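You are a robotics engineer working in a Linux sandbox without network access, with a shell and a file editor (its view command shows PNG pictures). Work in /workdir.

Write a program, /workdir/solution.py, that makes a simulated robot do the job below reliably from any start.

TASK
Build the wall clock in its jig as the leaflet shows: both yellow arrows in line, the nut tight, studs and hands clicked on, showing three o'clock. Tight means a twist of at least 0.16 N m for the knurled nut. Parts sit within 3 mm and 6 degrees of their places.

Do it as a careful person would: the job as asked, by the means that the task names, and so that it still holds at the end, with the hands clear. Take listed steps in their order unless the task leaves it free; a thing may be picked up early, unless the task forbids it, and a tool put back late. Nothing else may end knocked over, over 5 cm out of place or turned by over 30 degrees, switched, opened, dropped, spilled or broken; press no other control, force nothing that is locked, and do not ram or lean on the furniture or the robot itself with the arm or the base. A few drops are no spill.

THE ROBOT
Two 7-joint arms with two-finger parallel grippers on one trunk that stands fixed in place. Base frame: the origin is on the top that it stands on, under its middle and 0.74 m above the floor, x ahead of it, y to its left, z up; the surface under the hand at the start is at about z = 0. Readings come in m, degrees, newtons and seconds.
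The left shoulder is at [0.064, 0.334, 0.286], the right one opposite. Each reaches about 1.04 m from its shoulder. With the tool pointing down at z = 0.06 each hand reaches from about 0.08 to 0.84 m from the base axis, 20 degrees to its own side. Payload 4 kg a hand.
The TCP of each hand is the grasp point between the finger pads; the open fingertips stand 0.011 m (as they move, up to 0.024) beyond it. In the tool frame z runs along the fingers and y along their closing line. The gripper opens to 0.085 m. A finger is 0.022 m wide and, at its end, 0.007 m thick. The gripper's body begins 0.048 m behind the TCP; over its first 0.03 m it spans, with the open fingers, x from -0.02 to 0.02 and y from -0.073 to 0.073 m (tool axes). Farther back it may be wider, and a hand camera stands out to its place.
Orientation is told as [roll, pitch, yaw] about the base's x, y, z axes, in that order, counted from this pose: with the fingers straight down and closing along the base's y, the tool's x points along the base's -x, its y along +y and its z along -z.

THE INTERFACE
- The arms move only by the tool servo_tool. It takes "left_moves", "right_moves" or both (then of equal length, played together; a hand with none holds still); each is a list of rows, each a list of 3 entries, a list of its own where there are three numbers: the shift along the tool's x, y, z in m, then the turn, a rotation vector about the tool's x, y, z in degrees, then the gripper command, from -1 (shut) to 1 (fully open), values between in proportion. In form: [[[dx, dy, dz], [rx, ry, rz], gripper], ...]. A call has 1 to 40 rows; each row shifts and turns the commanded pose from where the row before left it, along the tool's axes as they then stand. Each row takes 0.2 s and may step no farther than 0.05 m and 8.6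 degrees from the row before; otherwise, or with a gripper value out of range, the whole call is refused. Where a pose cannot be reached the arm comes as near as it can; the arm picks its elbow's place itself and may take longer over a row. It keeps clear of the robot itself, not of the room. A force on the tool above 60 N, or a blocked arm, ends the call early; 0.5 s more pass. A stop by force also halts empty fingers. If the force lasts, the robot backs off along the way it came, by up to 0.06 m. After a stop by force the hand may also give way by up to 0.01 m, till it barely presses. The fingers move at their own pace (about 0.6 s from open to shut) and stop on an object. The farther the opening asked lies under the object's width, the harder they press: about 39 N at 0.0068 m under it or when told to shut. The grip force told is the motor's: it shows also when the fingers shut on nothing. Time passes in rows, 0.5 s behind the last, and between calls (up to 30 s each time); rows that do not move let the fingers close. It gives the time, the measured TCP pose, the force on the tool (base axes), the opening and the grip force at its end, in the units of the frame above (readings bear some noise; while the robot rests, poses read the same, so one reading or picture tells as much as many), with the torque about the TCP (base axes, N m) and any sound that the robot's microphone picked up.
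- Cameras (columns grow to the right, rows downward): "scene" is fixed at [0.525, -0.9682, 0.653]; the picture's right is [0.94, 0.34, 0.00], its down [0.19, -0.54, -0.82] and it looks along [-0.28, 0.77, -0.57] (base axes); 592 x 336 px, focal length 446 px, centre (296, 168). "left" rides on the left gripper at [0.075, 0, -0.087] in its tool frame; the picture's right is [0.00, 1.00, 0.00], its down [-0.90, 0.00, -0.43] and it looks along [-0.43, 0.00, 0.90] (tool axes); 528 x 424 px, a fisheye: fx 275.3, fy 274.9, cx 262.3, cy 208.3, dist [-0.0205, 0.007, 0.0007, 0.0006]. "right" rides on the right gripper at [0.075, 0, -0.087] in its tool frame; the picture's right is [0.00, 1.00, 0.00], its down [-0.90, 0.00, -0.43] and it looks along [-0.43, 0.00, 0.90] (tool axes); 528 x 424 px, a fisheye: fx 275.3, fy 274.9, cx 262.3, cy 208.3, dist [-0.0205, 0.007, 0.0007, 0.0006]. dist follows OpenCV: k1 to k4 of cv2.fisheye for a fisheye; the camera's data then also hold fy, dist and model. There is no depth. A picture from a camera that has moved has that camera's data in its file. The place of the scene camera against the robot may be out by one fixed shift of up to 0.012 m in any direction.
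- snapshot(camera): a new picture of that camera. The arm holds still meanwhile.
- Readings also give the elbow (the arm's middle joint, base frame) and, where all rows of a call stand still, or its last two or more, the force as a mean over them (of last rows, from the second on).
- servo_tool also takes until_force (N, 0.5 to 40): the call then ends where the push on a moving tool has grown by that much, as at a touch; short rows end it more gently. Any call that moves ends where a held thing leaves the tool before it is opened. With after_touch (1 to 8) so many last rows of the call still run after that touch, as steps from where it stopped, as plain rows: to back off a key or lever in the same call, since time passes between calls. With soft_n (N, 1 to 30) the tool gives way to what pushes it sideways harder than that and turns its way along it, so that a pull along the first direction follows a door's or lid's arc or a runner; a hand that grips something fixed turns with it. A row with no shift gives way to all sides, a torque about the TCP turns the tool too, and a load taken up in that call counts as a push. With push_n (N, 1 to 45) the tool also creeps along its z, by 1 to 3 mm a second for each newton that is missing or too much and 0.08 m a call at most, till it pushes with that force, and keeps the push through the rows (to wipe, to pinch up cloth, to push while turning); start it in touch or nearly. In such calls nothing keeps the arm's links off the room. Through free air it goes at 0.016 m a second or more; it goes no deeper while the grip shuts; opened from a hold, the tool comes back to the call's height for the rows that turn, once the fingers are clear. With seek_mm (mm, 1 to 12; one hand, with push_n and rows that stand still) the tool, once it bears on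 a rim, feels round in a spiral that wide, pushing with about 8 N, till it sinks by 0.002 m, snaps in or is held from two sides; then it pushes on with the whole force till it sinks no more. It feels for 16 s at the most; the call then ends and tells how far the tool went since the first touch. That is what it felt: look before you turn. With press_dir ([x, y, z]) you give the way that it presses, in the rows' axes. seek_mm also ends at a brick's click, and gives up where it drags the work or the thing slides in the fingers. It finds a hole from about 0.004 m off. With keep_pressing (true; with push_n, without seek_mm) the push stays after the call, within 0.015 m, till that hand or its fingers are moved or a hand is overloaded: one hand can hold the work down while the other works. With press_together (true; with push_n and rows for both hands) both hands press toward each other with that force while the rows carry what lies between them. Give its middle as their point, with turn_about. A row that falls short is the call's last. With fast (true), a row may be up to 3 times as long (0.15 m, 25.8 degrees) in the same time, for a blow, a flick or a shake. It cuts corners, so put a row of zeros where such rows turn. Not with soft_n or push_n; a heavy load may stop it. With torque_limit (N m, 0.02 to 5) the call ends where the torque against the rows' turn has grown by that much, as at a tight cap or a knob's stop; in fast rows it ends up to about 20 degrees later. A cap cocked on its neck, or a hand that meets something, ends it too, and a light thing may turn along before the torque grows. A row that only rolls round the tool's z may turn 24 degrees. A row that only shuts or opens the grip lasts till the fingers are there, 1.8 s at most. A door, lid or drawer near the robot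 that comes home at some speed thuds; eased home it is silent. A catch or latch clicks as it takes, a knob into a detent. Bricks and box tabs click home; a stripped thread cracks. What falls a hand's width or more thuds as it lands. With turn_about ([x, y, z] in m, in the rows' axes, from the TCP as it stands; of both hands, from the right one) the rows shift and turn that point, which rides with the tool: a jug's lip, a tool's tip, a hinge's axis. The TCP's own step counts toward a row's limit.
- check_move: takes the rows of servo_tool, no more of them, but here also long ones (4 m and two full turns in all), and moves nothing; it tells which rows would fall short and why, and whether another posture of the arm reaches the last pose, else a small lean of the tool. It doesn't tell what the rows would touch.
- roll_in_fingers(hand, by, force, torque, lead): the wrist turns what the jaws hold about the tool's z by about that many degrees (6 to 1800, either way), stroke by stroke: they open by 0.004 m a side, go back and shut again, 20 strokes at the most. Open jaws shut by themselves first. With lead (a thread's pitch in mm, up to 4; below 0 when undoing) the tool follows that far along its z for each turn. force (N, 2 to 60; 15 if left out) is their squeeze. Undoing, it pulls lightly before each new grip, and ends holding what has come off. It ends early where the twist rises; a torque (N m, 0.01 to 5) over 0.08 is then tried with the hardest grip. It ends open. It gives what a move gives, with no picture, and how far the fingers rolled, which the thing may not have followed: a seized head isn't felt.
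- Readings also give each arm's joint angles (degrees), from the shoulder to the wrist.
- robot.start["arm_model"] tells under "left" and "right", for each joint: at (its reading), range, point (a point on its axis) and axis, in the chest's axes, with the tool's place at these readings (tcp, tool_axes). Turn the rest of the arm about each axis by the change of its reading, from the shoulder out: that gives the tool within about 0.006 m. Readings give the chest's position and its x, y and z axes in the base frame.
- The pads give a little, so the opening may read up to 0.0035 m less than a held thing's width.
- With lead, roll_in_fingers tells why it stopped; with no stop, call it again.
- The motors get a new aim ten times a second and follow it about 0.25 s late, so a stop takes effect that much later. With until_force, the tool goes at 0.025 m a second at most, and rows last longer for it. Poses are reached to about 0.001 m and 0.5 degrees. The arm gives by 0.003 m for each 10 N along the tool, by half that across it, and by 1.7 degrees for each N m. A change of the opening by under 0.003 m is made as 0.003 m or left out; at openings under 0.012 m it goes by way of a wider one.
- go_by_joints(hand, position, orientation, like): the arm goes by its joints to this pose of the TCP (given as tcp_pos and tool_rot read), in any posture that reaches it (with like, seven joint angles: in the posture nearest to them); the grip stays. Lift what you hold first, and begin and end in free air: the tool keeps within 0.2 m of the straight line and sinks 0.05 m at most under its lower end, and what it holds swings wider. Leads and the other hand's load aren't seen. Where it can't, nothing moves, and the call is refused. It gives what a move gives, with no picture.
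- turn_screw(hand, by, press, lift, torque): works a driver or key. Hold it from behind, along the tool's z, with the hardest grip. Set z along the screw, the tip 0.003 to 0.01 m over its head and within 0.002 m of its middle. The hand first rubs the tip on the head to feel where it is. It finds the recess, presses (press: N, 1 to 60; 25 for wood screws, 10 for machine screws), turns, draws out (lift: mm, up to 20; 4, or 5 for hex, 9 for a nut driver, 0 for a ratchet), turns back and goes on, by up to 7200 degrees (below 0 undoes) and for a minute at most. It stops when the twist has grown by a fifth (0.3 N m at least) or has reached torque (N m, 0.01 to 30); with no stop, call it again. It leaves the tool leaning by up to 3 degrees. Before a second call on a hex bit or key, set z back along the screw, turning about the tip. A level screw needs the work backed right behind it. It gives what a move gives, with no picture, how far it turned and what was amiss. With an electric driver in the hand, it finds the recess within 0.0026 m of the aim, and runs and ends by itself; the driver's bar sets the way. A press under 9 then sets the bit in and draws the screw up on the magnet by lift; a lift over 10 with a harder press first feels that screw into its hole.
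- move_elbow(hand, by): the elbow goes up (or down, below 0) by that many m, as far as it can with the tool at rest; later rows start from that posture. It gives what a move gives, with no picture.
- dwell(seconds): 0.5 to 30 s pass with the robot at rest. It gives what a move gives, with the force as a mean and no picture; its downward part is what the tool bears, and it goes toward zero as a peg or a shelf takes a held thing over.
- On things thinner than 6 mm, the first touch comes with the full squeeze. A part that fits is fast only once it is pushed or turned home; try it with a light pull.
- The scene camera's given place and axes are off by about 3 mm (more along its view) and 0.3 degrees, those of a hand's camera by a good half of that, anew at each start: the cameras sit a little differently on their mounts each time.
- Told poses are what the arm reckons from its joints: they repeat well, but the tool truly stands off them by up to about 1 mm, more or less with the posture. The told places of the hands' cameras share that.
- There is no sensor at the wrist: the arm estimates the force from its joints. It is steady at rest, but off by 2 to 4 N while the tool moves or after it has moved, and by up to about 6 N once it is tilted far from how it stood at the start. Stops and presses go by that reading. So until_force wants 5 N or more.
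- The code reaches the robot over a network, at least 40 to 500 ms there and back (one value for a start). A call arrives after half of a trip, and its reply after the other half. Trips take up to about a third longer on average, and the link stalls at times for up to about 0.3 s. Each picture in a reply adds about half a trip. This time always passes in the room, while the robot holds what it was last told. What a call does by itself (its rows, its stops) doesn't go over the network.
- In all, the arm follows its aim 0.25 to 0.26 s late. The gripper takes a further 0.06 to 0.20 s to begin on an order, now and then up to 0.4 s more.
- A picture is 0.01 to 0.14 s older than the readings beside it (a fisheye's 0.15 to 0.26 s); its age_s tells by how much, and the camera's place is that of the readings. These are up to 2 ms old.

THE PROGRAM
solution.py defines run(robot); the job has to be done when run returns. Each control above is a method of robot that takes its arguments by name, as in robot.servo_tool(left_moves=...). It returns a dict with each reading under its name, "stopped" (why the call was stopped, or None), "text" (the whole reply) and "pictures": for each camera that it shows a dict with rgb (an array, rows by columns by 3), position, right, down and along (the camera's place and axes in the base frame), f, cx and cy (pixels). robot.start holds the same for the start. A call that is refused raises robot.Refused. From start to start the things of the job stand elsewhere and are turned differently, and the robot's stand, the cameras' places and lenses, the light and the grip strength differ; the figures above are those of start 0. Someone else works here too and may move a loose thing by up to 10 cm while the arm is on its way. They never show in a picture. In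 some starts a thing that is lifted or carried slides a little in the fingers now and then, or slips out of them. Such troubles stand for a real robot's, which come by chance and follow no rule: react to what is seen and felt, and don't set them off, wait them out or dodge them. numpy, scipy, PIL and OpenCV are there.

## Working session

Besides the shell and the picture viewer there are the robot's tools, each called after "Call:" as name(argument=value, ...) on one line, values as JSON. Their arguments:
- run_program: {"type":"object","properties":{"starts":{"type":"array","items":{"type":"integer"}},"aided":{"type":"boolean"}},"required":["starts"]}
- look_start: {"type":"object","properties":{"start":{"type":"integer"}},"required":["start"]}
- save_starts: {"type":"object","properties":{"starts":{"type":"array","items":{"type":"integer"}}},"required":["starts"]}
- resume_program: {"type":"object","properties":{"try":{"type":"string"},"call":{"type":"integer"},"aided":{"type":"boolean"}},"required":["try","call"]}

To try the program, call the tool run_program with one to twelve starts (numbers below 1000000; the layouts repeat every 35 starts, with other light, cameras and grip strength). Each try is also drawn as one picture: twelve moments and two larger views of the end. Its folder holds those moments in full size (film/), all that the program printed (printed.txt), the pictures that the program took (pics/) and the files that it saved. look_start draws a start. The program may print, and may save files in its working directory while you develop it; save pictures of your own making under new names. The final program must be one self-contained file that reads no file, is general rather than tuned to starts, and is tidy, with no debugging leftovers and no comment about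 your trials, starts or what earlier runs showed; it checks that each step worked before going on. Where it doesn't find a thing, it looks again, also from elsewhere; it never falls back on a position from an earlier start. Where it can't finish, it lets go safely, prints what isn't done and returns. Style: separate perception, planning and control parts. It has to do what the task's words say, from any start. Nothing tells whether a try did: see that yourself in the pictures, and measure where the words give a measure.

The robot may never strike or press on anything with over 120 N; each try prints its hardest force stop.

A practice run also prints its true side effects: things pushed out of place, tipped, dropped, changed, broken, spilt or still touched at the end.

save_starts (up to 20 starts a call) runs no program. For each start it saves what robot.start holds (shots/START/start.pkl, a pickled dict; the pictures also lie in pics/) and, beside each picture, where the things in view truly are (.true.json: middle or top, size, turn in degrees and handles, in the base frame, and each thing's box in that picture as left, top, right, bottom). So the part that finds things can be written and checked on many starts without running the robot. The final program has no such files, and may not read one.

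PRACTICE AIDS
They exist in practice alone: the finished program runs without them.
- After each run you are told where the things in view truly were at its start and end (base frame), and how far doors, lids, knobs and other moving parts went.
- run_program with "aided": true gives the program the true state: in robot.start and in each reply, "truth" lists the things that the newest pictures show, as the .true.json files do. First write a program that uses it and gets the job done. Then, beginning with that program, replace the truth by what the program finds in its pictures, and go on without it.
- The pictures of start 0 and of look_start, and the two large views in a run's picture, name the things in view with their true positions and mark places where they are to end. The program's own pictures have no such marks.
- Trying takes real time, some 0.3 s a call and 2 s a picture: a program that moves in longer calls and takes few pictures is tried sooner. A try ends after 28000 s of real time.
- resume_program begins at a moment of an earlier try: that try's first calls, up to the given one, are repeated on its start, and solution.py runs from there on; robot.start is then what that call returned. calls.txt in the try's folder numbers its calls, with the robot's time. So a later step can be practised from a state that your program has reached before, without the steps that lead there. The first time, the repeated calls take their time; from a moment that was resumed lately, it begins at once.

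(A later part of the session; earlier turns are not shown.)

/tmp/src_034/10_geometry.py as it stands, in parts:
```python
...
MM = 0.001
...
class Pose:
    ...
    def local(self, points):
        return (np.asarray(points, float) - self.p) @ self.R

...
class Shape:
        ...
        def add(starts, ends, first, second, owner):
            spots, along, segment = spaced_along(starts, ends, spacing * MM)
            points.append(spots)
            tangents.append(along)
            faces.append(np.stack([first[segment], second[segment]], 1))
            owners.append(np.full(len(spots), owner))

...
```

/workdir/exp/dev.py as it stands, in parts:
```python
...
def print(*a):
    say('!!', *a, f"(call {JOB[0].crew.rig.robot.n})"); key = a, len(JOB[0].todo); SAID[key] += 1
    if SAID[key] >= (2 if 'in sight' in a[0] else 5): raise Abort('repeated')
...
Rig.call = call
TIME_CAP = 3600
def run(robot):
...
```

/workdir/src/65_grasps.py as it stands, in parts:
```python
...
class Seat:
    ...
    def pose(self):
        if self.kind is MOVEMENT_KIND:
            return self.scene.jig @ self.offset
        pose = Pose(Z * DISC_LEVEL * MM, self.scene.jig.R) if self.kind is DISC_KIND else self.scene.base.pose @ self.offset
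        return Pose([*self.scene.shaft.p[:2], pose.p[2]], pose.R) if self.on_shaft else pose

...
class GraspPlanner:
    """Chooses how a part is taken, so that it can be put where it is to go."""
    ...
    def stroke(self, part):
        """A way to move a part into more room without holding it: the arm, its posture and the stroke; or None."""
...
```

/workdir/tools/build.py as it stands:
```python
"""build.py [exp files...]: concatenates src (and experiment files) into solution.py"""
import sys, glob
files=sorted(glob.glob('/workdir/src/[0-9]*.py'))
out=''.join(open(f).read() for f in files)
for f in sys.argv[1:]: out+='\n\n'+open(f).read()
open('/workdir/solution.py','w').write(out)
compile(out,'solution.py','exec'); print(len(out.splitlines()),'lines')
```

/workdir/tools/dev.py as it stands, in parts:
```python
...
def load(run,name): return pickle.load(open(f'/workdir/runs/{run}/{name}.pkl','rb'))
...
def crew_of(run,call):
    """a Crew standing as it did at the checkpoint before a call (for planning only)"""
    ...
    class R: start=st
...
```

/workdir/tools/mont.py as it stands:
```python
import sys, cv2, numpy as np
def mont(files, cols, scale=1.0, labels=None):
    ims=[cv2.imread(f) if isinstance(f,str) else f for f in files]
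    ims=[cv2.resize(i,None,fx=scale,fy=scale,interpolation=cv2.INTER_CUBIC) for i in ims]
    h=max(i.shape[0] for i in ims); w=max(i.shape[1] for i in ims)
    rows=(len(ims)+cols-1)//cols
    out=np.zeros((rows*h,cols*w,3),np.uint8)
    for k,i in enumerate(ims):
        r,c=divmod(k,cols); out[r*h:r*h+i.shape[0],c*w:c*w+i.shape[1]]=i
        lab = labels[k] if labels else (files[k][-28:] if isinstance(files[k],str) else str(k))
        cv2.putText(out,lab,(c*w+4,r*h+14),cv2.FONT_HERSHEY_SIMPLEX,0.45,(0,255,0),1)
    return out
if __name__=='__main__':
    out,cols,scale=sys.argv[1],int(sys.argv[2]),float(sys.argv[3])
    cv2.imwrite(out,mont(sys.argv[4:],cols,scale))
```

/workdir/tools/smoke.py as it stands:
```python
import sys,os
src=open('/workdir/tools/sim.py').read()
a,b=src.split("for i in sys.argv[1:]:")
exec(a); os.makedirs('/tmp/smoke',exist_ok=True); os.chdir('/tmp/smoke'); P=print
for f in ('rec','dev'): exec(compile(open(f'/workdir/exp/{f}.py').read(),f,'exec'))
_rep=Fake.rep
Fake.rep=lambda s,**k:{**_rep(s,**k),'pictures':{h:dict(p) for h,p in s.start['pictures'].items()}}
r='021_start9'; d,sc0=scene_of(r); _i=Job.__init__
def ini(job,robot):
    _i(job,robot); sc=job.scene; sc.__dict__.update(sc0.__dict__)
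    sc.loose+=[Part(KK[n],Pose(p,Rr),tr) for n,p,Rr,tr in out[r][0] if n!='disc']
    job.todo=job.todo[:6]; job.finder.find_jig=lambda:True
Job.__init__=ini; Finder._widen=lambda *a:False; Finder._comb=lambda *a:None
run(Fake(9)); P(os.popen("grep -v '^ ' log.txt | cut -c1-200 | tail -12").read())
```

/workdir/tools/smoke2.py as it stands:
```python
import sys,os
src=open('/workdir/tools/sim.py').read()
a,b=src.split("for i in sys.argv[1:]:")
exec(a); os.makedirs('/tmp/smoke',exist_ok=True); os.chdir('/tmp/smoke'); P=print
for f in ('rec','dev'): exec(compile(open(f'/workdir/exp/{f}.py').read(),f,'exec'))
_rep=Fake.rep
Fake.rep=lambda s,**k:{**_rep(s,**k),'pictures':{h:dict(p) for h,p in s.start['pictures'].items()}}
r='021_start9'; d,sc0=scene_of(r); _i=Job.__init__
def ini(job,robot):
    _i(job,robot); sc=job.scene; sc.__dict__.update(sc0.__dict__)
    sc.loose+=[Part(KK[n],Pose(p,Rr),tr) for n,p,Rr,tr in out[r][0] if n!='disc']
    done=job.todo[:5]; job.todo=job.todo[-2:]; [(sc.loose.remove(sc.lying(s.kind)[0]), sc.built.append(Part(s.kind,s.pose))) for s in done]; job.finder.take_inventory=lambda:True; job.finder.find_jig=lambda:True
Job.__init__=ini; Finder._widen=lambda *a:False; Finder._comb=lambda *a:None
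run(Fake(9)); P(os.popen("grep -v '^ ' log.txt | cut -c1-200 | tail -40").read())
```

```bash
cd /workdir; cat > /tmp/t2.py <<'E'
exec(open('/workdir/tools/dev.py').read())
import re
jobs=[]
for n in (230,216,218,236,241):
    r=f'047_start{n}'; call=0; L=open(f'runs/{r}/log.txt').read().split('\n'); k=0
    for i,l in enumerate(L):
        m=re.match(r'  #(\d+) ',l)
        if m: call=int(m[1])
        m=re.match(r'> shove (.*?)@\[(.*?)\]',l)
        if m and (n!=230 or k<3): jobs.append((r,call,m[1],np.array(m[2].split(),float)*MM,l,L[i+1])); k+=1
for r,call,name,p,l,nx in jobs[int(sys.argv[1])::2]:
    cr=crew_of(r,call); sc=cr.scene
    part=min((q for q in sc.loose if q.kind.name==name),key=lambda q:np.linalg.norm(sc.jig.local(q.pose.p)-p))
    t=time.time(); s=GraspPlanner(cr).stroke(part)
    print(r[-3:],call,l[8:70],'| old',re.search(r'way (\[.*?\])',nx)[1] if 'way' in nx else None,'new',None if s is None else np.round(sc.jig.R.T@s[2].way*1000),'%.1fs'%(time.time()-t))
E
export OMP_NUM_THREADS=1; (python3 /tmp/t2.py 0 > /tmp/o0 2>&1 & python3 /tmp/t2.py 1 > /tmp/o1 2>&1; wait); cat /tmp/o0 /tmp/o1 | sort
```

```text
216 1075 minute hand@[  14.6 -159.2   10. ] tilt 142 yaw -95.5 tr 0.51 | old [  0. -21.   0.] new [  0. -21.   0.] 4.8s
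216 1086 minute hand@[  12.6 -174.5    9.8] tilt 124 yaw -86.4 tr 0.47 | old [-0. 21. -0.] new [-0. 21. -0.] 2.4s
216 1100 minute hand@[  14.3 -174.3   10.9] tilt 147 yaw -87.2 tr 0.47 | old [  0. -21.   0.] new [  0. -21.   0.] 3.8s
216 1111 minute hand@[  14.1 -191.4   10.3] tilt 144 yaw -86.9 tr 0.64 | old [-0. 21. -0.] new [-0. 21. -0.] 2.0s
216 1122 minute hand@[  14.3 -189.1   10.2] tilt 143 yaw -88.1 tr 0.46 | old [  0. -21.   0.] new [  0. -21.   0.] 4.1s
216 1133 minute hand@[  13.1 -202.5    3.5] tilt 21 yaw -83.6 tr 0.33 | old [  0. -21.   0.] new [  0. -21.   0.] 0.4s
216 1144 minute hand@[  14.3 -217.1   10. ] tilt 140 yaw -87.0 tr 0.52 | old [  0. -21.   0.] new [  0. -21.   0.] 0.4s
216 1155 minute hand@[  14.4 -230.    10.7] tilt 146 yaw -85.8 tr 0.38 | old [  0. -21.   0.] new [  0. -21.   0.] 0.3s
216 1166 minute hand@[  14.4 -246.5   10.4] tilt 146 yaw -81.2 tr 0.61 | old [  0. -21.   0.] new [  0. -21.   0.] 0.4s
216 226 white stud@[ 62.7 -33.3  11.1] tilt 90 yaw -87.1 tr 0.42 | old [ 17. -10.  -0.] new [ 17. -10.  -0.] 4.9s
218 183 gold stud@[-64.9 -20.9  11.7] tilt 0 yaw -13.8 tr 0.61 | old [ -5. -20.   0.] new [ -5. -20.   0.] 13.4s
218 331 white stud@[ -8.5 -59.2  11.2] tilt 90 yaw -126.5 tr 0.50 | old [ 21. -21.   0.] new [ 21. -21.   0.] 2.6s
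230 867 hour hand@[ -45.6 -156.9   13.3] tilt 48 yaw -87.8 tr 0.68 | old [ 18. -11.   0.] new [18. 10. -0.] 1.0s
230 934 minute hand@[  -0.6 -155.7   12.4] tilt 38 yaw -83.0 tr 0.68 | old [ 15. -15.   0.] new [-5. 20. -0.] 0.5s
230 945 minute hand@[  10.5 -162.9   12.1] tilt 34 yaw -85.5 tr 0.57 | old [ 0. 21. -0.] new [ 0. 21. -0.] 0.3s
236 188 white stud@[20.7 62.8 11.2] tilt 90 yaw -179.3 tr 0.61 | old [ 9. 16.  0.] new [ 9. 16.  0.] 2.6s
241 194 gold stud@[-64.2  10.2  11.7] tilt 0 yaw 65.3 tr 0.44 | old [-6. 20. -0.] new [-6. 20. -0.] 9.8s
241 207 gold stud@[-62.2  24.9   5.5] tilt 45 yaw -144.5 tr 0.25 | old [-6. 20. -0.] new [-6. 20. -0.] 13.4s
241 218 gold stud@[-64.   34.9  16.7] tilt 153 yaw 39.0 tr 0.23 | old [-0. 21. -0.] new [-0. 21. -0.] 20.2s
241 229 gold stud@[-63.7  49.8  11.3] tilt 45 yaw 67.0 tr 0.33 | old [-18. -11.   0.] new [-18. -11.   0.] 12.9s
```

```bash
cd /workdir; for d in runs/047_start* runs/035_start*; do f=$(ls $d/state*.pkl 2>/dev/null | head -1); echo $d $(stat -c '%y' $f | cut -c12-19) $(stat -c '%y' $d/log.txt | cut -c12-19) $(grep '^!! END' $d/log.txt | cut -c1-60); done; ls runs/047_start207 | grep -v '^v0\|^state' ; OMP_NUM_THREADS=1 python3 tools/build.py exp/rec.py exp/dev.py; (OMP_NUM_THREADS=1 python3 tools/smoke.py 2>&1 | tail -8) & (OMP_NUM_THREADS=1 python3 tools/smoke2.py 2>&1 | tail -8); wait
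```

```text
runs/047_start207 11:39:43 12:17:39 !! END 1875.7 cpu 254.576493702 MB 191
runs/047_start208 11:39:52 12:52:55 !! END 3519.8 cpu 631.577896403 MB 199
runs/047_start209 11:36:26 12:11:40 !! END 1754.8 cpu 224.165656414 MB 197
runs/047_start216 11:41:51 12:43:51 !! END 2873.6 cpu 620.895160167 MB 183
runs/047_start218 11:42:51 12:23:01 !! END 1993.8 cpu 473.800790451 MB 197
runs/047_start222 11:33:45 12:32:05 !! END 2493.8 cpu 349.917997819 MB 174
runs/047_start227 11:39:38 12:33:46 !! END 2529.7 cpu 515.700540565 MB 178
runs/047_start230 11:37:00 13:01:08 !! END 3608.6 cpu 734.441451641 MB 206
runs/047_start233 11:36:26 12:23:11 !! END 2201.0 cpu 269.306558558 MB 176
runs/047_start235 11:37:38 12:25:36 !! END 2247.3 cpu 298.350110342 MB 187
runs/047_start236 11:38:28 12:27:41 !! END 2429.2 cpu 337.525796652 MB 191
runs/047_start241 11:38:08 12:26:41 !! END 2126.3 cpu 554.160151587 MB 189
runs/035_start188 07:59:47 08:43:30 !! END 2009.4 cpu 281.112334779 MB 169
runs/035_start189 08:01:18 09:10:10 !! END 3100.8 cpu 538.817265605 MB 199
runs/035_start190 08:03:32 09:11:50 !! END 3105.3 cpu 677.249344887 MB 207
runs/035_start191 08:04:30 08:48:34 !! END 2274.1 cpu 296.772444033 MB 178
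runs/035_start194 08:05:50 08:28:40 !! END 1567.6 cpu 223.063647893 MB 218
runs/035_start197 08:03:21 08:46:06 !! END 2067.8 cpu 298.321197538 MB 181
runs/035_start199 08:01:46 08:17:36 !! END 1065.8 cpu 162.814393236 MB 192
runs/035_start200 08:00:57 08:14:13 !! END 784.4 cpu 292.924674038 MB 189
runs/035_start202 08:00:23 08:07:24 !! END 584.5 cpu 120.246390852 MB 182
runs/035_start203 08:04:23 08:43:49 !! END 1976.6 cpu 272.608779022 MB 183
runs/035_start204 08:06:41 08:47:37 !! END 2179.2 cpu 347.003229527 MB 199
runs/035_start205 08:02:36 08:43:36 !! END 1934.0 cpu 306.397623629 MB 192
calls.txt
film
film.png
log.txt
pics
printed.txt
solution.py
3234 lines
> hand v0050 minute hand score 1.00 yaw 6.0 cpu 0.0
> refit v0054 True disc@[ 0. -0. 52.] tilt 0 yaw 0.0 tr 1.00 cpu 0.0
> drive home True swing -6.0 cpu 0.1
> refit v0064 True disc@[ 0. -0. 52.] tilt 0 yaw 0.0 tr 1.00 cpu 0.0
> hand v0064 minute hand score 1.00 yaw 0.0 cpu 0.0
!! The clock is built. (call 66)
!! END 103.45499999999998 cpu 1.965275655 MB 107

== stud at 12 t=464 call 165
> move gold stud@[ 247.5 -243.2    6.5] tilt 0 yaw -158.8 tr 0.76 -> stud at 12 right cost 1.2 slant 0 spare 6.0 w 17.6
> confirm v0173 True gold stud@[ 247.5 -243.2    6.5] tilt 0 yaw -158.8 tr 0.76 cpu 0.0
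> load v0181 gold stud score 1.00 shift [0. 0. 0.] turn [0. 0. 0.]
> refit v0181 True disc@[ 0. -0. 52.] tilt 0 yaw -0.0 tr 1.00 cpu 0.0
!! The clock is built. (call 188)
!! END 510.75728554208644 cpu 15.251378651 MB 112
```

```bash
cd /workdir; sed -i 's/^TIME_CAP = 3600/TIME_CAP = 3100/' exp/dev.py; python3 tools/build.py exp/rec.py exp/dev.py; grep -n 'truth' exp/rec.py | head
```

```text
3234 lines
8:        s.r = robot; s.Refused = robot.Refused; s.n = 0; s.start = dict(robot.start); s.truth = {}; s.last_truth = None
14:            if name == 'snapshot': s.last_truth = rep.get('truth')
18:            extra = [l for l in rep['text'].split('\n') if not l.startswith(('left_', 'right_', 'time_s', 'chest', 'truth')) and 'joints allow' not in l]
27:    pickle.dump(dict(pic=pic, tool=(v.tool.p, v.tool.R), cam=(v.camera.p, v.camera.R), opening=v.opening, truth=rec.last_truth, hand=self.hand), open(v.name + '.pkl', 'wb'))
```

Call:
run_program(starts=[315,316,317,318,319,320,322,324,325,326,333,336], aided=false)

```text
start 315: the program ran to its end; ended at 1819 s after 798 calls; force stops 0; side effects: none; picture: runs/048_start315/film.png
truly, at the start (base frame, m): clock movement middle [0.059, -0.157, 0.026], turned -17.0 degrees; rubber washer middle [0.356, -0.302, 0.019], turned -45.0 degrees; poured disc middle [0.214, 0.066, 0.057], turned -20.0 degrees; steel washer middle [0.392, -0.339, 0.019], turned -45.0 degrees; knurled nut middle [0.467, -0.342, 0.012], turned 41.0 degrees; hour hand middle [0.408, -0.296, 0.022], turned -51.0 degrees; minute hand middle [0.471, -0.287, 0.018], turned -135.0 degrees; gold hour stud middle [0.26, -0.408, 0.008], turned -149.0 degrees; white hour stud middle [0.216, -0.215, 0.006], turned -86.0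 degrees; white hour stud middle [0.629, -0.381, 0.006], turned 169.0 degrees; gold hour stud middle [0.204, -0.339, 0.008], turned 172.0 degrees; white hour stud middle [0.434, -0.006, 0.006], turned 36.0 degrees; white hour stud middle [0.321, -0.37, 0.006], turned -72.0 degrees; gold hour stud middle [0.687, -0.23, 0.008], turned -142.0 degrees; white hour stud middle [0.691, -0.112, 0.006], turned 11.0 degrees; white hour stud middle [0.574, -0.308, 0.006], turned -75.0 degrees
truly, at the end (base frame, m): clock movement middle [0.33, -0.122, 0.066], turned -44.0 degrees; poured disc middle [0.323, -0.129, 0.059], turned -45.0 degrees; knurled nut middle [0.324, -0.129, 0.071], turned 41.0 degrees; hour hand middle [0.408, -0.296, 0.022], turned -51.0 degrees; minute hand middle [0.471, -0.287, 0.018], turned -135.0 degrees; gold hour stud middle [0.26, -0.408, 0.008], turned -149.0 degrees; white hour stud middle [0.216, -0.215, 0.006], turned -86.0 degrees; white hour stud middle [0.629, -0.381, 0.006], turned 169.0 degrees; gold hour stud middle [0.376, -0.181, 0.067], turned -169.0 degrees; white hour stud middle [0.434, -0.006, 0.006], turned 36.0 degrees; white hour stud middle [0.321, -0.37, 0.006], turned -72.0 degrees; gold hour stud middle [0.376, -0.076, 0.067], turned -119.0 degrees; white hour stud middle [0.691, -0.112, 0.006], turned 11.0 degrees; white hour stud middle [0.574, -0.308, 0.006], turned -75.0 degrees; gold hour stud middle [0.271, -0.181, 0.067], turned 75.0 degrees; white hour stud middle [0.204, -0.048, 0.006], turned -15.0 degrees

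start 316: the program ran to its end; ended at 2314 s after 1036 calls; force stops 0; side effects: none; picture: runs/048_start316/film.png
truly, at the start (base frame, m): clock movement middle [0.103, -0.088, 0.026], turned 122.0 degrees; rubber washer middle [0.356, -0.302, 0.019], turned -45.0 degrees; poured disc middle [0.214, 0.066, 0.057], turned -20.0 degrees; steel washer middle [0.392, -0.339, 0.019], turned -45.0 degrees; knurled nut middle [0.449, -0.366, 0.012], turned 39.0 degrees; hour hand middle [0.409, -0.293, 0.022], turned -45.0 degrees; minute hand middle [0.43, -0.272, 0.019], turned -136.0 degrees; gold hour stud middle [0.573, -0.337, 0.008], turned -54.0 degrees; white hour stud middle [0.465, -0.502, 0.006], turned -140.0 degrees; white hour stud middle [0.439, -0.069, 0.006], turned -3.0 degrees; gold hour stud middle [0.588, -0.376, 0.008], turned -129.0 degrees; white hour stud middle [0.323, -0.365, 0.006], turned 33.0 degrees; white hour stud middle [0.265, -0.417, 0.006], turned -58.0 degrees; gold hour stud middle [0.274, -0.244, 0.008], turned 27.0 degrees; white hour stud middle [0.402, -0.21, 0.008], turned 11.0 degrees; white hour stud middle [0.352, 0.012, 0.006], turned -167.0 degrees
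truly, at the end (base frame, m): clock movement middle [0.331, -0.122, 0.066], turned -45.0 degrees; poured disc middle [0.324, -0.129, 0.059], turned -46.0 degrees; steel washer middle [0.324, -0.129, 0.067], turned -27.0 degrees; knurled nut middle [0.324, -0.129, 0.071], turned 33.0 degrees; hour hand middle [0.338, -0.143, 0.08], turned -46.0 degrees; minute hand middle [0.345, -0.109, 0.088], turned -46.0 degrees; gold hour stud middle [0.378, -0.077, 0.067], turned -30.0 degrees; white hour stud middle [0.395, -0.149, 0.067], turned -93.0 degrees; white hour stud middle [0.307, -0.057, 0.067], turned 44.0 degrees; gold hour stud middle [0.376, -0.182, 0.067], turned -109.0 degrees; white hour stud middle [0.253, -0.146, 0.067], turned 12.0 degrees; white hour stud middle [0.396, -0.111, 0.067], turned -132.0 degrees; gold hour stud middle [0.273, -0.075, 0.068], turned 35.0 degrees; white hour stud middle [0.342, -0.2, 0.067], turned -1.0 degrees; white hour stud middle [0.345, -0.058, 0.067], turned 109.0 degrees; gold hour stud middle [0.271, -0.18, 0.067], turned 71.0 degrees

start 317: the program ran to its end; ended at 2568 s after 1082 calls; force stops 0; side effects: none; picture: runs/048_start317/film.png
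truly, at the start (base frame, m): clock movement middle [0.062, -0.203, 0.026], turned 128.0 degrees; rubber washer middle [0.32, -0.267, 0.019], turned -45.0 degrees; poured disc middle [0.179, 0.101, 0.057], turned -20.0 degrees; steel washer middle [0.357, -0.303, 0.019], turned -45.0 degrees; knurled nut middle [0.408, -0.313, 0.012], turned 29.0 degrees; hour hand middle [0.374, -0.258, 0.022], turned -45.0 degrees; minute hand middle [0.425, -0.264, 0.018], turned -134.0 degrees; gold hour stud middle [0.553, -0.282, 0.008], turned -147.0 degrees; white hour stud middle [0.209, -0.279, 0.006], turned 154.0 degrees; white hour stud middle [0.16, -0.296, 0.006], turned -179.0 degrees; gold hour stud middle [0.261, -0.155, 0.014], turned -122.0 degrees; white hour stud middle [0.248, -0.035, 0.012], turned -31.0 degrees; white hour stud middle [0.413, -0.04, 0.006], turned -95.0 degrees; gold hour stud middle [0.287, 0.069, 0.008], turned 148.0 degrees; white hour stud middle [0.088, -0.049, 0.006], turned 100.0 degrees; white hour stud middle [0.233, -0.207, 0.006], turned 40.0 degrees
truly, at the end (base frame, m): poured disc middle [0.288, -0.093, 0.059], turned -46.0 degrees; knurled nut middle [0.288, -0.093, 0.071], turned 46.0 degrees; hour hand middle [0.302, -0.107, 0.08], turned -46.0 degrees; minute hand middle [0.309, -0.073, 0.088], turned -46.0 degrees; gold hour stud middle [0.341, -0.042, 0.067], turned -117.0 degrees; white hour stud middle [0.359, -0.114, 0.067], turned -53.0 degrees; white hour stud middle [0.36, -0.075, 0.067], turned 26.0 degrees; gold hour stud middle [0.236, -0.04, 0.067], turned -138.0 degrees; white hour stud middle [0.305, -0.165, 0.067], turned -91.0 degrees; white hour stud middle [0.217, -0.073, 0.067], turned -41.0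 degrees; gold hour stud middle [0.234, -0.145, 0.067], turned 128.0 degrees; white hour stud middle [0.267, -0.164, 0.067], turned 160.0 degrees; white hour stud middle [0.216, -0.111, 0.067], turned 40.0 degrees; gold hour stud middle [0.339, -0.147, 0.067], turned -173.0 degrees; white hour stud middle [0.308, -0.022, 0.067], turned -35.0 degrees; white hour stud middle [0.27, -0.021, 0.067], turned -171.0 degrees

start 318: the program ran to its end; ended at 2289 s after 1003 calls; force stops 0; side effects: none; picture: runs/048_start318/film.png
truly, at the start (base frame, m): clock movement middle [0.141, -0.153, 0.026], turned -87.0 degrees; rubber washer middle [0.32, -0.267, 0.019], turned -45.0 degrees; poured disc middle [0.179, 0.101, 0.057], turned -20.0 degrees; steel washer middle [0.368, -0.315, 0.014], turned -42.0 degrees; knurled nut middle [0.413, -0.327, 0.012], turned 45.0 degrees; hour hand middle [0.374, -0.258, 0.022], turned -45.0 degrees; minute hand middle [0.425, -0.243, 0.028], turned -140.0 degrees; gold hour stud middle [0.492, -0.379, 0.008], turned 12.0 degrees; white hour stud middle [0.657, -0.107, 0.006], turned -175.0 degrees; white hour stud middle [0.603, -0.244, 0.006], turned 138.0 degrees; gold hour stud middle [0.322, -0.356, 0.008], turned 150.0 degrees; white hour stud middle [0.534, -0.265, 0.006], turned -17.0 degrees; white hour stud middle [0.225, -0.206, 0.006], turned -120.0 degrees; gold hour stud middle [0.221, -0.273, 0.008], turned 90.0 degrees; white hour stud middle [0.62, -0.125, 0.006], turned 167.0 degrees; white hour stud middle [0.597, -0.189, 0.006], turned -78.0 degrees
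truly, at the end (base frame, m): poured disc middle [0.289, -0.093, 0.059], turned -46.0 degrees; knurled nut middle [0.289, -0.093, 0.071], turned 43.0 degrees; hour hand middle [0.302, -0.107, 0.08], turned -46.0 degrees; minute hand middle [0.31, -0.072, 0.088], turned -46.0 degrees; gold hour stud middle [0.235, -0.144, 0.067], turned 21.0 degrees; white hour stud middle [0.217, -0.11, 0.067], turned -29.0 degrees; white hour stud middle [0.361, -0.075, 0.067], turned -87.0 degrees; gold hour stud middle [0.34, -0.146, 0.067], turned -168.0 degrees; white hour stud middle [0.36, -0.113, 0.067], turned 138.0 degrees; white hour stud middle [0.218, -0.072, 0.067], turned -19.0 degrees; gold hour stud middle [0.238, -0.039, 0.067], turned 81.0 degrees; white hour stud middle [0.306, -0.165, 0.067], turned -26.0 degrees; white hour stud middle [0.271, -0.021, 0.067], turned 12.0 degrees; gold hour stud middle [0.342, -0.041, 0.067], turned 166.0 degrees; white hour stud middle [0.268, -0.164, 0.067], turned -141.0 degrees; white hour stud middle [0.309, -0.022, 0.067], turned 82.0 degrees

start 319: the program ran to its end; ended at 1891 s after 829 calls; force stops 0; side effects: none; picture: runs/048_start319/film.png
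truly, at the start (base frame, m): clock movement middle [0.141, -0.123, 0.026], turned 61.0 degrees; rubber washer middle [0.356, -0.302, 0.019], turned -45.0 degrees; poured disc middle [0.214, 0.066, 0.057], turned -20.0 degrees; steel washer middle [0.392, -0.339, 0.019], turned -45.0 degrees; knurled nut middle [0.429, -0.376, 0.022], turned 45.0 degrees; hour hand middle [0.409, -0.293, 0.022], turned -45.0 degrees; minute hand middle [0.458, -0.292, 0.022], turned -126.0 degrees; gold hour stud middle [0.255, -0.249, 0.008], turned -152.0 degrees; white hour stud middle [0.538, -0.397, 0.006], turned 33.0 degrees; white hour stud middle [0.441, -0.085, 0.006], turned 40.0 degrees; gold hour stud middle [0.659, -0.25, 0.008], turned -29.0 degrees; white hour stud middle [0.353, 0.045, 0.006], turned -29.0 degrees; white hour stud middle [0.369, 0.012, 0.006], turned -50.0 degrees; gold hour stud middle [0.631, -0.352, 0.008], turned -172.0 degrees; white hour stud middle [0.579, -0.301, 0.006], turned -164.0 degrees; white hour stud middle [0.223, -0.2, 0.006], turned 53.0 degrees
truly, at the end (base frame, m): poured disc middle [0.324, -0.129, 0.059], turned -47.0 degrees; knurled nut middle [0.324, -0.128, 0.071], turned 48.0 degrees; hour hand middle [0.338, -0.143, 0.08], turned -45.0 degrees; minute hand middle [0.345, -0.108, 0.088], turned -45.0 degrees; gold hour stud middle [0.27, -0.18, 0.067], turned -158.0 degrees; white hour stud middle [0.395, -0.15, 0.067], turned 76.0 degrees; white hour stud middle [0.253, -0.108, 0.067], turned 129.0 degrees; gold hour stud middle [0.273, -0.075, 0.067], turned -6.0 degrees; white hour stud middle [0.345, -0.058, 0.067], turned 104.0 degrees; white hour stud middle [0.303, -0.2, 0.067], turned -77.0 degrees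; gold hour stud middle [0.375, -0.182, 0.067], turned -148.0 degrees; white hour stud middle [0.341, -0.201, 0.067], turned -141.0 degrees; white hour stud middle [0.307, -0.057, 0.067], turned -161.0 degrees; gold hour stud middle [0.378, -0.078, 0.067], turned 82.0 degrees; white hour stud middle [0.396, -0.111, 0.067], turned 64.0 degrees; white hour stud middle [0.252, -0.146, 0.067], turned 146.0 degrees

start 320: the program ran to its end; ended at 1754 s after 892 calls; force stops 0; side effects: none; picture: runs/048_start320/film.png
truly, at the start (base frame, m): clock movement middle [0.147, -0.151, 0.026], turned 71.0 degrees; rubber washer middle [0.356, -0.302, 0.019], turned -45.0 degrees; poured disc middle [0.214, 0.066, 0.057], turned -20.0 degrees; steel washer middle [0.38, -0.347, 0.014], turned -45.0 degrees; knurled nut middle [0.428, -0.376, 0.022], turned 48.0 degrees; hour hand middle [0.409, -0.293, 0.022], turned -45.0 degrees; minute hand middle [0.45, -0.286, 0.026], turned -130.0 degrees; gold hour stud middle [0.307, 0.012, 0.008], turned 150.0 degrees; white hour stud middle [0.459, -0.073, 0.006], turned -134.0 degrees; gold hour stud middle [0.36, -0.002, 0.008], turned 172.0 degrees; white hour stud middle [0.324, -0.243, 0.006], turned 161.0 degrees; white hour stud middle [0.168, -0.251, 0.006], turned 179.0 degrees; gold hour stud middle [0.329, -0.356, 0.008], turned -152.0 degrees; white hour stud middle [0.351, -0.226, 0.006], turned 12.0 degrees; white hour stud middle [0.514, -0.365, 0.006], turned 148.0 degrees; gold hour stud middle [0.289, -0.264, 0.008], turned 170.0 degrees
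truly, at the end (base frame, m): poured disc middle [0.324, -0.129, 0.059], turned -47.0 degrees; knurled nut middle [0.324, -0.129, 0.071], turned 18.0 degrees; hour hand middle [0.337, -0.143, 0.08], turned -47.0 degrees; minute hand middle [0.345, -0.108, 0.088], turned -46.0 degrees; gold hour stud middle [0.273, -0.074, 0.067], turned 134.0 degrees; white hour stud middle [0.302, -0.199, 0.067], turned 170.0 degrees; white hour stud middle [0.307, -0.057, 0.067], turned -113.0 degrees; gold hour stud middle [0.374, -0.183, 0.067], turned 147.0 degrees; white hour stud middle [0.396, -0.112, 0.067], turned -50.0 degrees; white hour stud middle [0.252, -0.145, 0.067], turned -23.0 degrees; gold hour stud middle [0.27, -0.179, 0.067], turned -178.0 degrees; white hour stud middle [0.394, -0.15, 0.067], turned 172.0 degrees; white hour stud middle [0.34, -0.201, 0.067], turned -97.0 degrees; gold hour stud middle [0.378, -0.078, 0.068], turned 164.0 degrees; white hour stud middle [0.253, -0.107, 0.067], turned 164.0 degrees; white hour stud middle [0.345, -0.058, 0.067], turned -164.0 degrees

start 322: the program ran to its end; ended at 2135 s after 978 calls; force stops 0; side effects: none; picture: runs/048_start322/film.png
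truly, at the start (base frame, m): clock movement middle [0.131, -0.164, 0.026], turned -50.0 degrees; rubber washer middle [0.356, -0.302, 0.019], turned -45.0 degrees; poured disc middle [0.214, 0.066, 0.057], turned -20.0 degrees; steel washer middle [0.392, -0.339, 0.019], turned -45.0 degrees; knurled nut middle [0.438, -0.362, 0.017], turned 47.0 degrees; hour hand middle [0.409, -0.293, 0.022], turned -45.0 degrees; minute hand middle [0.441, -0.26, 0.022], turned -130.0 degrees; gold hour stud middle [0.375, 0.019, 0.008], turned -165.0 degrees; white hour stud middle [0.296, -0.343, 0.006], turned -7.0 degrees; white hour stud middle [0.446, -0.071, 0.006], turned 92.0 degrees; gold hour stud middle [0.307, -0.003, 0.008], turned -26.0 degrees; white hour stud middle [0.233, -0.404, 0.006], turned -133.0 degrees; white hour stud middle [0.211, -0.195, 0.006], turned 47.0 degrees; gold hour stud middle [0.621, -0.279, 0.008], turned 94.0 degrees; white hour stud middle [0.395, -0.181, 0.012], turned 69.0 degrees; white hour stud middle [0.499, -0.385, 0.006], turned -29.0 degrees
truly, at the end (base frame, m): clock movement middle [0.331, -0.123, 0.066], turned -45.0 degrees; poured disc middle [0.324, -0.129, 0.059], turned -46.0 degrees; steel washer middle [0.324, -0.129, 0.067], turned -69.0 degrees; knurled nut middle [0.324, -0.129, 0.071], turned 36.0 degrees; hour hand middle [0.338, -0.143, 0.08], turned -46.0 degrees; minute hand middle [0.345, -0.108, 0.088], turned -45.0 degrees; gold hour stud middle [0.273, -0.075, 0.067], turned 166.0 degrees; white hour stud middle [0.253, -0.108, 0.067], turned 25.0 degrees; white hour stud middle [0.345, -0.057, 0.067], turned -46.0 degrees; gold hour stud middle [0.376, -0.182, 0.067], turned -38.0 degrees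; white hour stud middle [0.396, -0.111, 0.067], turned -69.0 degrees; white hour stud middle [0.306, -0.057, 0.067], turned 152.0 degrees; gold hour stud middle [0.271, -0.18, 0.067], turned 120.0 degrees; white hour stud middle [0.395, -0.149, 0.067], turned -168.0 degrees; white hour stud middle [0.304, -0.2, 0.067], turned 99.0 degrees; gold hour stud middle [0.377, -0.077, 0.068], turned -101.0 degrees

start 324: the program ran to its end; ended at 2491 s after 1082 calls; force stops 0; side effects: none; picture: runs/048_start324/film.png
truly, at the start (base frame, m): clock movement middle [0.086, 0.234, 0.026], turned 2.0 degrees; rubber washer middle [0.138, 0.035, 0.019], turned -90.0 degrees; poured disc middle [0.298, 0.395, 0.057], turned -65.0 degrees; steel washer middle [0.138, -0.017, 0.019], turned -90.0 degrees; knurled nut middle [0.163, -0.062, 0.012], turned -13.0 degrees; hour hand middle [0.182, 0.003, 0.022], turned -90.0 degrees; minute hand middle [0.239, -0.021, 0.012], turned -176.0 degrees; gold hour stud middle [0.405, 0.251, 0.008], turned 74.0 degrees; white hour stud middle [0.411, -0.091, 0.006], turned -166.0 degrees; white hour stud middle [0.107, 0.135, 0.006], turned -81.0 degrees; gold hour stud middle [0.485, -0.063, 0.008], turned 118.0 degrees; white hour stud middle [0.102, 0.102, 0.006], turned 26.0 degrees; white hour stud middle [0.149, 0.084, 0.006], turned 34.0 degrees; gold hour stud middle [0.201, -0.201, 0.008], turned 110.0 degrees; white hour stud middle [0.396, 0.155, 0.006], turned -55.0 degrees; white hour stud middle [0.017, 0.237, 0.006], turned -87.0 degrees
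truly, at the end (base frame, m): clock movement middle [0.247, 0.18, 0.066], turned -90.0 degrees; poured disc middle [0.238, 0.18, 0.059], turned -91.0 degrees; steel washer middle [0.238, 0.18, 0.067], turned -79.0 degrees; knurled nut middle [0.238, 0.18, 0.071], turned -155.0 degrees; hour hand middle [0.237, 0.161, 0.08], turned -91.0 degrees; minute hand middle [0.267, 0.18, 0.088], turned -91.0 degrees; gold hour stud middle [0.164, 0.182, 0.067], turned -82.0 degrees; white hour stud middle [0.2, 0.117, 0.067], turned 176.0 degrees; white hour stud middle [0.303, 0.216, 0.067], turned 129.0 degrees; gold hour stud middle [0.312, 0.179, 0.067], turned 129.0 degrees; white hour stud middle [0.202, 0.245, 0.067], turned 13.0 degrees; white hour stud middle [0.175, 0.218, 0.067], turned 1.0 degrees; gold hour stud middle [0.239, 0.254, 0.067], turned 81.0 degrees; white hour stud middle [0.274, 0.115, 0.067], turned -114.0 degrees; white hour stud middle [0.276, 0.244, 0.067], turned 2.0 degrees; gold hour stud middle [0.237, 0.106, 0.067], turned -164.0 degrees

start 325: the program ran to its end; ended at 1675 s after 818 calls; force stops 0; side effects: none; picture: runs/048_start325/film.png
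truly, at the start (base frame, m): clock movement middle [0.16, -0.218, 0.026], turned 143.0 degrees; rubber washer middle [0.356, -0.302, 0.019], turned -45.0 degrees; poured disc middle [0.214, 0.066, 0.057], turned -20.0 degrees; steel washer middle [0.392, -0.339, 0.019], turned -45.0 degrees; knurled nut middle [0.473, -0.348, 0.012], turned 46.0 degrees; hour hand middle [0.414, -0.303, 0.022], turned -51.0 degrees; minute hand middle [0.444, -0.257, 0.019], turned -137.0 degrees; gold hour stud middle [0.239, -0.238, 0.008], turned 163.0 degrees; white hour stud middle [0.446, -0.123, 0.006], turned 46.0 degrees; white hour stud middle [0.347, -0.027, 0.006], turned 76.0 degrees; gold hour stud middle [0.232, -0.385, 0.008], turned -46.0 degrees; white hour stud middle [0.529, -0.358, 0.006], turned 128.0 degrees; white hour stud middle [0.443, -0.076, 0.006], turned -118.0 degrees; gold hour stud middle [0.291, -0.252, 0.008], turned -42.0 degrees; white hour stud middle [0.621, -0.338, 0.006], turned -168.0 degrees; white hour stud middle [0.479, -0.055, 0.006], turned -150.0 degrees
truly, at the end (base frame, m): clock movement middle [0.33, -0.122, 0.066], turned -44.0 degrees; poured disc middle [0.324, -0.128, 0.059], turned -45.0 degrees; knurled nut middle [0.324, -0.129, 0.071], turned -140.0 degrees; hour hand middle [0.414, -0.303, 0.022], turned -51.0 degrees; minute hand middle [0.444, -0.257, 0.019], turned -137.0 degrees; gold hour stud middle [0.376, -0.076, 0.067], turned -180.0 degrees; white hour stud middle [0.446, -0.123, 0.006], turned 46.0 degrees; white hour stud middle [0.333, 0.02, 0.006], turned -110.0 degrees; gold hour stud middle [0.232, -0.385, 0.008], turned -46.0 degrees; white hour stud middle [0.529, -0.358, 0.006], turned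 128.0 degrees; white hour stud middle [0.443, -0.076, 0.006], turned -118.0 degrees; gold hour stud middle [0.272, -0.181, 0.067], turned -56.0 degrees; white hour stud middle [0.479, -0.055, 0.006], turned -150.0 degrees; gold hour stud middle [0.376, -0.181, 0.067], turned -35.0 degrees; white hour stud middle [0.203, -0.116, 0.006], turned 157.0 degrees; white hour stud middle [0.374, 0.036, 0.006], turned -19.0 degrees

start 326: the program ran to its end; ended at 1259 s after 556 calls; force stops 0; side effects: pc stud6 is still touched; picture: runs/048_start326/film.png
truly, at the start (base frame, m): clock movement middle [0.035, 0.136, 0.026], turned 174.0 degrees; rubber washer middle [0.138, 0.033, 0.019], turned -90.0 degrees; poured disc middle [0.298, 0.395, 0.057], turned -65.0 degrees; steel washer middle [0.124, -0.015, 0.015], turned -91.0 degrees; knurled nut middle [0.16, -0.069, 0.012], turned 14.0 degrees; hour hand middle [0.19, -0.009, 0.021], turned -85.0 degrees; minute hand middle [0.222, -0.006, 0.022], turned -180.0 degrees; gold hour stud middle [0.379, 0.143, 0.008], turned -109.0 degrees; white hour stud middle [0.433, -0.145, 0.006], turned -158.0 degrees; white hour stud middle [0.142, -0.138, 0.006], turned -2.0 degrees; gold hour stud middle [0.408, -0.083, 0.008], turned -50.0 degrees; white hour stud middle [0.101, 0.209, 0.006], turned 11.0 degrees; white hour stud middle [0.356, 0.108, 0.006], turned 19.0 degrees; gold hour stud middle [0.247, -0.166, 0.008], turned -111.0 degrees; white hour stud middle [0.094, 0.115, 0.006], turned 97.0 degrees; gold hour stud middle [0.4, 0.315, 0.008], turned 13.0 degrees
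truly, at the end (base frame, m): clock movement middle [0.247, 0.18, 0.066], turned -89.0 degrees; poured disc middle [0.238, 0.18, 0.059], turned -90.0 degrees; knurled nut middle [0.238, 0.18, 0.071], turned -133.0 degrees; hour hand middle [0.19, -0.009, 0.021], turned -85.0 degrees; minute hand middle [0.222, -0.006, 0.022], turned -180.0 degrees; gold hour stud middle [0.314, 0.18, 0.074], turned -87.0 degrees; white hour stud middle [0.142, -0.138, 0.006], turned -2.0 degrees; gold hour stud middle [0.352, 0.29, 0.007], turned 44.0 degrees; white hour stud middle [0.356, 0.108, 0.006], turned 19.0 degrees; gold hour stud middle [0.313, 0.179, 0.119], turned 28.0 degrees; white hour stud middle [-0.069, 0.082, 0.006], turned -49.0 degrees; white hour stud middle [0.094, 0.115, 0.006], turned 97.0 degrees; gold hour stud middle [0.39, 0.329, 0.007], turned -24.0 degrees; white hour stud middle [0.384, 0.245, 0.006], turned 124.0 degrees; clock leaflet middle [0.542, 0.18, 0.133], turned -90.0 degrees

start 333: the program ran to its end; ended at 2468 s after 1133 calls; force stops 0; side effects: none; picture: runs/048_start333/film.png
truly, at the start (base frame, m): clock movement middle [0.109, -0.174, 0.026], turned -179.0 degrees; rubber washer middle [0.356, -0.302, 0.019], turned -45.0 degrees; poured disc middle [0.214, 0.066, 0.057], turned -20.0 degrees; steel washer middle [0.392, -0.339, 0.019], turned -45.0 degrees; knurled nut middle [0.437, -0.359, 0.017], turned 46.0 degrees; hour hand middle [0.423, -0.297, 0.021], turned -46.0 degrees; minute hand middle [0.444, -0.272, 0.022], turned -135.0 degrees; gold hour stud middle [0.702, -0.246, 0.008], turned 144.0 degrees; white hour stud middle [0.47, -0.427, 0.006], turned -8.0 degrees; white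 hour stud middle [0.663, -0.157, 0.006], turned 135.0 degrees; gold hour stud middle [0.241, -0.186, 0.007], turned -63.0 degrees; white hour stud middle [0.482, -0.074, 0.006], turned -67.0 degrees; white hour stud middle [0.45, -0.029, 0.006], turned 24.0 degrees; gold hour stud middle [0.624, -0.379, 0.008], turned -122.0 degrees; white hour stud middle [0.255, -0.257, 0.006], turned 175.0 degrees; white hour stud middle [0.168, -0.102, 0.006], turned 155.0 degrees
truly, at the end (base frame, m): poured disc middle [0.324, -0.129, 0.059], turned -46.0 degrees; knurled nut middle [0.324, -0.129, 0.071], turned 60.0 degrees; hour hand middle [0.338, -0.143, 0.08], turned -46.0 degrees; minute hand middle [0.345, -0.109, 0.088], turned -45.0 degrees; gold hour stud middle [0.375, -0.182, 0.067], turned 129.0 degrees; white hour stud middle [0.303, -0.2, 0.067], turned 76.0 degrees; white hour stud middle [0.252, -0.147, 0.067], turned -130.0 degrees; gold hour stud middle [0.273, -0.076, 0.067], turned 82.0 degrees; white hour stud middle [0.342, -0.201, 0.067], turned 113.0 degrees; white hour stud middle [0.306, -0.057, 0.067], turned 162.0 degrees; gold hour stud middle [0.377, -0.078, 0.067], turned -105.0 degrees; white hour stud middle [0.344, -0.058, 0.067], turned -48.0 degrees; white hour stud middle [0.253, -0.109, 0.067], turned -141.0 degrees; gold hour stud middle [0.271, -0.18, 0.067], turned 163.0 degrees; white hour stud middle [0.396, -0.111, 0.067], turned -35.0 degrees; white hour stud middle [0.395, -0.15, 0.067], turned -42.0 degrees

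start 336: the program ran to its end; ended at 2060 s after 995 calls; force stops 0; side effects: none; picture: runs/048_start336/film.png
truly, at the start (base frame, m): clock movement middle [-0.005, 0.126, 0.026], turned 127.0 degrees; rubber washer middle [0.138, 0.035, 0.019], turned -90.0 degrees; poured disc middle [0.298, 0.395, 0.057], turned -65.0 degrees; steel washer middle [0.138, -0.017, 0.019], turned -90.0 degrees; knurled nut middle [0.183, -0.076, 0.012], turned -10.0 degrees; hour hand middle [0.182, 0.003, 0.022], turned -90.0 degrees; minute hand middle [0.229, -0.022, 0.028], turned 175.0 degrees; gold hour stud middle [0.421, 0.166, 0.008], turned 117.0 degrees; white hour stud middle [0.439, -0.15, 0.006], turned 30.0 degrees; white hour stud middle [0.412, -0.031, 0.006], turned -31.0 degrees; gold hour stud middle [0.16, -0.149, 0.008], turned 84.0 degrees; white hour stud middle [0.372, 0.138, 0.006], turned -162.0 degrees; white hour stud middle [0.344, 0.276, 0.006], turned 4.0 degrees; gold hour stud middle [0.165, 0.318, 0.008], turned 83.0 degrees; white hour stud middle [0.403, 0.066, 0.006], turned -173.0 degrees; white hour stud middle [0.23, 0.241, 0.012], turned -4.0 degrees
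truly, at the end (base frame, m): poured disc middle [0.237, 0.181, 0.059], turned -90.0 degrees; knurled nut middle [0.238, 0.18, 0.071], turned -48.0 degrees; hour hand middle [0.237, 0.161, 0.08], turned -91.0 degrees; minute hand middle [0.267, 0.18, 0.088], turned -90.0 degrees; gold hour stud middle [0.311, 0.18, 0.067], turned 129.0 degrees; white hour stud middle [0.301, 0.143, 0.067], turned -144.0 degrees; white hour stud middle [0.274, 0.116, 0.067], turned -76.0 degrees; gold hour stud middle [0.238, 0.255, 0.067], turned 55.0 degrees; white hour stud middle [0.275, 0.245, 0.067], turned -134.0 degrees; white hour stud middle [0.302, 0.217, 0.067], turned -62.0 degrees; gold hour stud middle [0.163, 0.181, 0.067], turned 90.0 degrees; white hour stud middle [0.201, 0.245, 0.067], turned 40.0 degrees; white hour stud middle [0.2, 0.117, 0.067], turned 18.0 degrees; gold hour stud middle [0.237, 0.107, 0.067], turned 166.0 degrees; white hour stud middle [0.173, 0.218, 0.067], turned -157.0 degrees; white hour stud middle [0.173, 0.144, 0.067], turned 119.0 degrees
```

```bash
cd /workdir; for n in 315 316 317 318 319 320 322 324 325 326 333 336; do echo "--- $n"; grep '^!!' runs/048_start$n/log.txt | cut -c4-130; done
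```

```text
--- 315
Setback: no gold stud is in sight. (call 636)
Setback: no gold stud is in sight. (call 795)
ABORT repeated
END 1810.3 cpu 267.456796762 MB 191
--- 316
Setback: the left arm fell short. (call 417)
Setback: the white stud isn't where it was. (call 594)
Setback: the fingers missed the white stud. (call 660)
Setback: the white stud isn't where it was. (call 773)
The clock is built. (call 1027)
END 2307.8 cpu 307.595391135 MB 175
--- 317
Setback: the disc doesn't sit right yet. (call 305)
Setback: the right arm didn't get through: stopped in row 10 (right hand): the held thing left the tool; the commanded pose is 
Setback: the left arm fell short. (call 608)
Setback: the left arm didn't get through: stopped (left hand): the held thing left the tool; the commanded pose is now the meas
The clock is built. (call 1074)
END 2562.3 cpu 367.252146639 MB 179
--- 318
Setback: the disc doesn't sit right yet. (call 247)
Setback: the fingers missed the gold stud. (call 361)
Setback: the white stud isn't where it was. (call 444)
The clock is built. (call 998)
END 2282.2 cpu 343.701508399 MB 185
--- 319
Setback: the left arm didn't get through: stopped in row 8 (left hand): the held thing left the tool; the commanded pose is now
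The clock is built. (call 824)
END 1885.7 cpu 261.175547746 MB 186
--- 320
Setback: the fingers missed the white stud. (call 201)
Setback: the movement isn't where it was. (call 234)
The clock is built. (call 881)
END 1748.0 cpu 228.496892709 MB 194
--- 322
Setback: the white stud isn't where it was. (call 233)
Setback: the fingers missed the white stud. (call 249)
The clock is built. (call 971)
END 2129.4 cpu 369.046959799 MB 180
--- 324
Setback: the movement isn't where it was. (call 159)
Setback: the knurled nut isn't where it was. (call 276)
Setback: the right arm fell short. (call 612)
Setback: the right arm didn't get through: stopped in row 3 (right hand): the held thing left the tool; the commanded pose is n
The clock is built. (call 1075)
END 2483.8 cpu 431.502793776 MB 178
--- 325
Setback: no gold stud is in sight. (call 631)
Setback: no gold stud is in sight. (call 815)
ABORT repeated
END 1668.0 cpu 272.438725653 MB 205
--- 326
Setback: the knurled nut isn't where it was. (call 255)
Setback: the right arm fell short. (call 327)
Setback: the stud at 12 isn't felt down on its seat. (call 389)
Setback: the left arm fell short. (call 408)
Setback: the left arm fell short. (call 434)
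Setback: the left arm fell short. (call 436)
Setback: the left arm fell short. (call 461)
Setback: the right arm fell short. (call 498)
Setback: the right arm fell short. (call 500)
Setback: the right arm fell short. (call 524)
Setback: the right arm fell short. (call 551)
ABORT repeated
END 1257.6 cpu 155.571113096 MB 177
--- 333
Setback: the nut takes no thread this way up. (call 293)
Setback: the white stud isn't where it was. (call 583)
Setback: the white stud isn't where it was. (call 681)
The clock is built. (call 1123)
END 2461.5 cpu 394.907944119 MB 184
--- 336
Setback: the right arm didn't get through: stopped in row 2 (right hand): the held thing left the tool; the commanded pose is n
Setback: the fingers missed the white stud. (call 438)
Setback: something is in the way at the white stud. (call 799)
The clock is built. (call 990)
END 2053.2 cpu 347.928426484 MB 173
```

```bash
cd /workdir; for n in 315 325; do echo "--- $n"; grep -n '^> inventory\|^> search\|^== stud\|^> move gold\|gold stud@' runs/048_start$n/log.txt | cut -c1-190 | head -24; done; python3 - <<'E'
import json,glob
for s in (0,10):
    seen=set()
    for f in glob.glob(f'/workdir/shots/{s}/**/*.true.json',recursive=True):
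        t=json.load(open(f)); t=t.get('things',t) if isinstance(t,dict) else t
        for x in t:
            if 'gold' in x['name']: seen.add(str(x.get('centre',x.get('middle'))))
    print(s,seen)
E
```

```text
--- 315
65:> stock ['v0058', 'v0061'] at [-233.6  -63.7   12.1]: ['gold 0.60'] gold stud@[-233.3  -63.8    6.6] tilt 0 yaw -73.6 tr 0.72 cpu 1.4
75:> stock ['v0067', 'v0070'] at [ 186.2 -328.3   12.4]: ['gold 0.70'] gold stud@[ 186.  -328.4    6.9] tilt 0 yaw -40.6 tr 0.75 cpu 1.5
111:> stock ['v0101', 'v0104'] at [-243.1 -232.8   12.3]: ['gold 0.49'] gold stud@[-244.4 -233.3    6.8] tilt 0 yaw -61.7 tr 0.40 cpu 2.4
183:> inventory movement:1 minute hand:1 hour hand:1 knurled nut:1 rubber washer:1 steel washer:1 gold stud:3 white stud:8 disc:1 fixtures 4 cpu 97.8
479:== stud at 12 t=943 call 391
480:> move gold stud@[ 186.  -328.4    6.9] tilt 0 yaw -40.6 tr 0.75 -> stud at 12 right cost 1.3 slant 0 spare 6.0 w 17.6
485:> confirm v0395 True gold stud@[ 186.3 -327.9    6.9] tilt 0 yaw -65.1 tr 0.75 cpu 0.1
500:== stud at 3 t=973 call 406
501:> move gold stud@[-233.3  -63.8    6.6] tilt 0 yaw -73.6 tr 0.72 -> stud at 3 left cost 2.0 slant 0 spare 6.0 w 17.6
508:> confirm v0412 True gold stud@[-233.2  -63.6    6.6] tilt 0 yaw -93.6 tr 0.72 cpu 0.1
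523:== stud at 6 t=1019 call 423
524:> move gold stud@[-244.4 -233.3    6.8] tilt 0 yaw -61.7 tr 0.40 -> stud at 6 right cost 2.9 slant 0 spare 6.0 w 17.6
531:> confirm v0429 True gold stud@[-244.5 -233.4    6.8] tilt 0 yaw -113.8 tr 0.40 cpu 0.1
546:== stud at 9 t=1066 call 440
547:> search gold stud missing 1 spared 0
761:== stud at 9 t=1468 call 636
762:> search gold stud missing 1 spared 0
--- 325
75:> stock ['v0067', 'v0070'] at [-111.6  -63.9   12. ]: ['gold 0.68'] gold stud@[-137.2  -17.4    6.5] tilt 0 yaw 101.4 tr 0.72; gold stud@[-110.5  -64.     6.5] tilt 0 yaw -4.5 tr 0.68 cpu
82:> stock ['v0073', 'v0076'] at [172.9 -99.5  12.1]: ['gold 0.53'] gold stud@[ 172.6 -100.3    6.6] tilt 0 yaw -26.8 tr 0.71; white stud@[160.5 -58.1   6.1] tilt 90 yaw -14.9 tr 0.59 cpu 2.
173:> inventory movement:1 minute hand:1 hour hand:1 knurled nut:1 rubber washer:1 steel washer:1 gold stud:3 white stud:8 disc:1 fixtures 4 cpu 99.2
491:== stud at 12 t=910 call 401
492:> move gold stud@[-137.2  -17.4    6.5] tilt 0 yaw 101.4 tr 0.72 -> stud at 12 left cost 1.8 slant 0 spare 6.0 w 17.6
499:> confirm v0407 True gold stud@[-137.   -17.5    6.5] tilt 0 yaw 13.4 tr 0.72 cpu 0.1
514:== stud at 3 t=944 call 418
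515:> move gold stud@[ 172.6 -100.3    6.6] tilt 0 yaw -26.8 tr 0.71 -> stud at 3 left cost 1.6 slant 0 spare 6.0 w 17.6
520:> confirm v0422 True gold stud@[ 172.9 -100.2    6.6] tilt 0 yaw -11.4 tr 0.71 cpu 0.1
535:== stud at 6 t=969 call 433
536:> move gold stud@[-110.5  -64.     6.5] tilt 0 yaw -4.5 tr 0.68 -> stud at 6 left cost 0.9 slant 0 spare 6.0 w 17.6
541:> confirm v0437 True gold stud@[-110.2  -63.9    6.5] tilt 0 yaw 3.3 tr 0.68 cpu 0.1
556:== stud at 9 t=993 call 448
557:> search gold stud missing 1 spared 0
759:== stud at 9 t=1328 call 632
760:> search gold stud missing 1 spared 0
0 {'[0.26, -0.408, 0.008]', '[0.687, -0.23, 0.008]', '[0.204, -0.339, 0.008]'}
10 {'[0.232, -0.385, 0.008]', '[0.239, -0.238, 0.008]', '[0.29, -0.252, 0.008]'}
```

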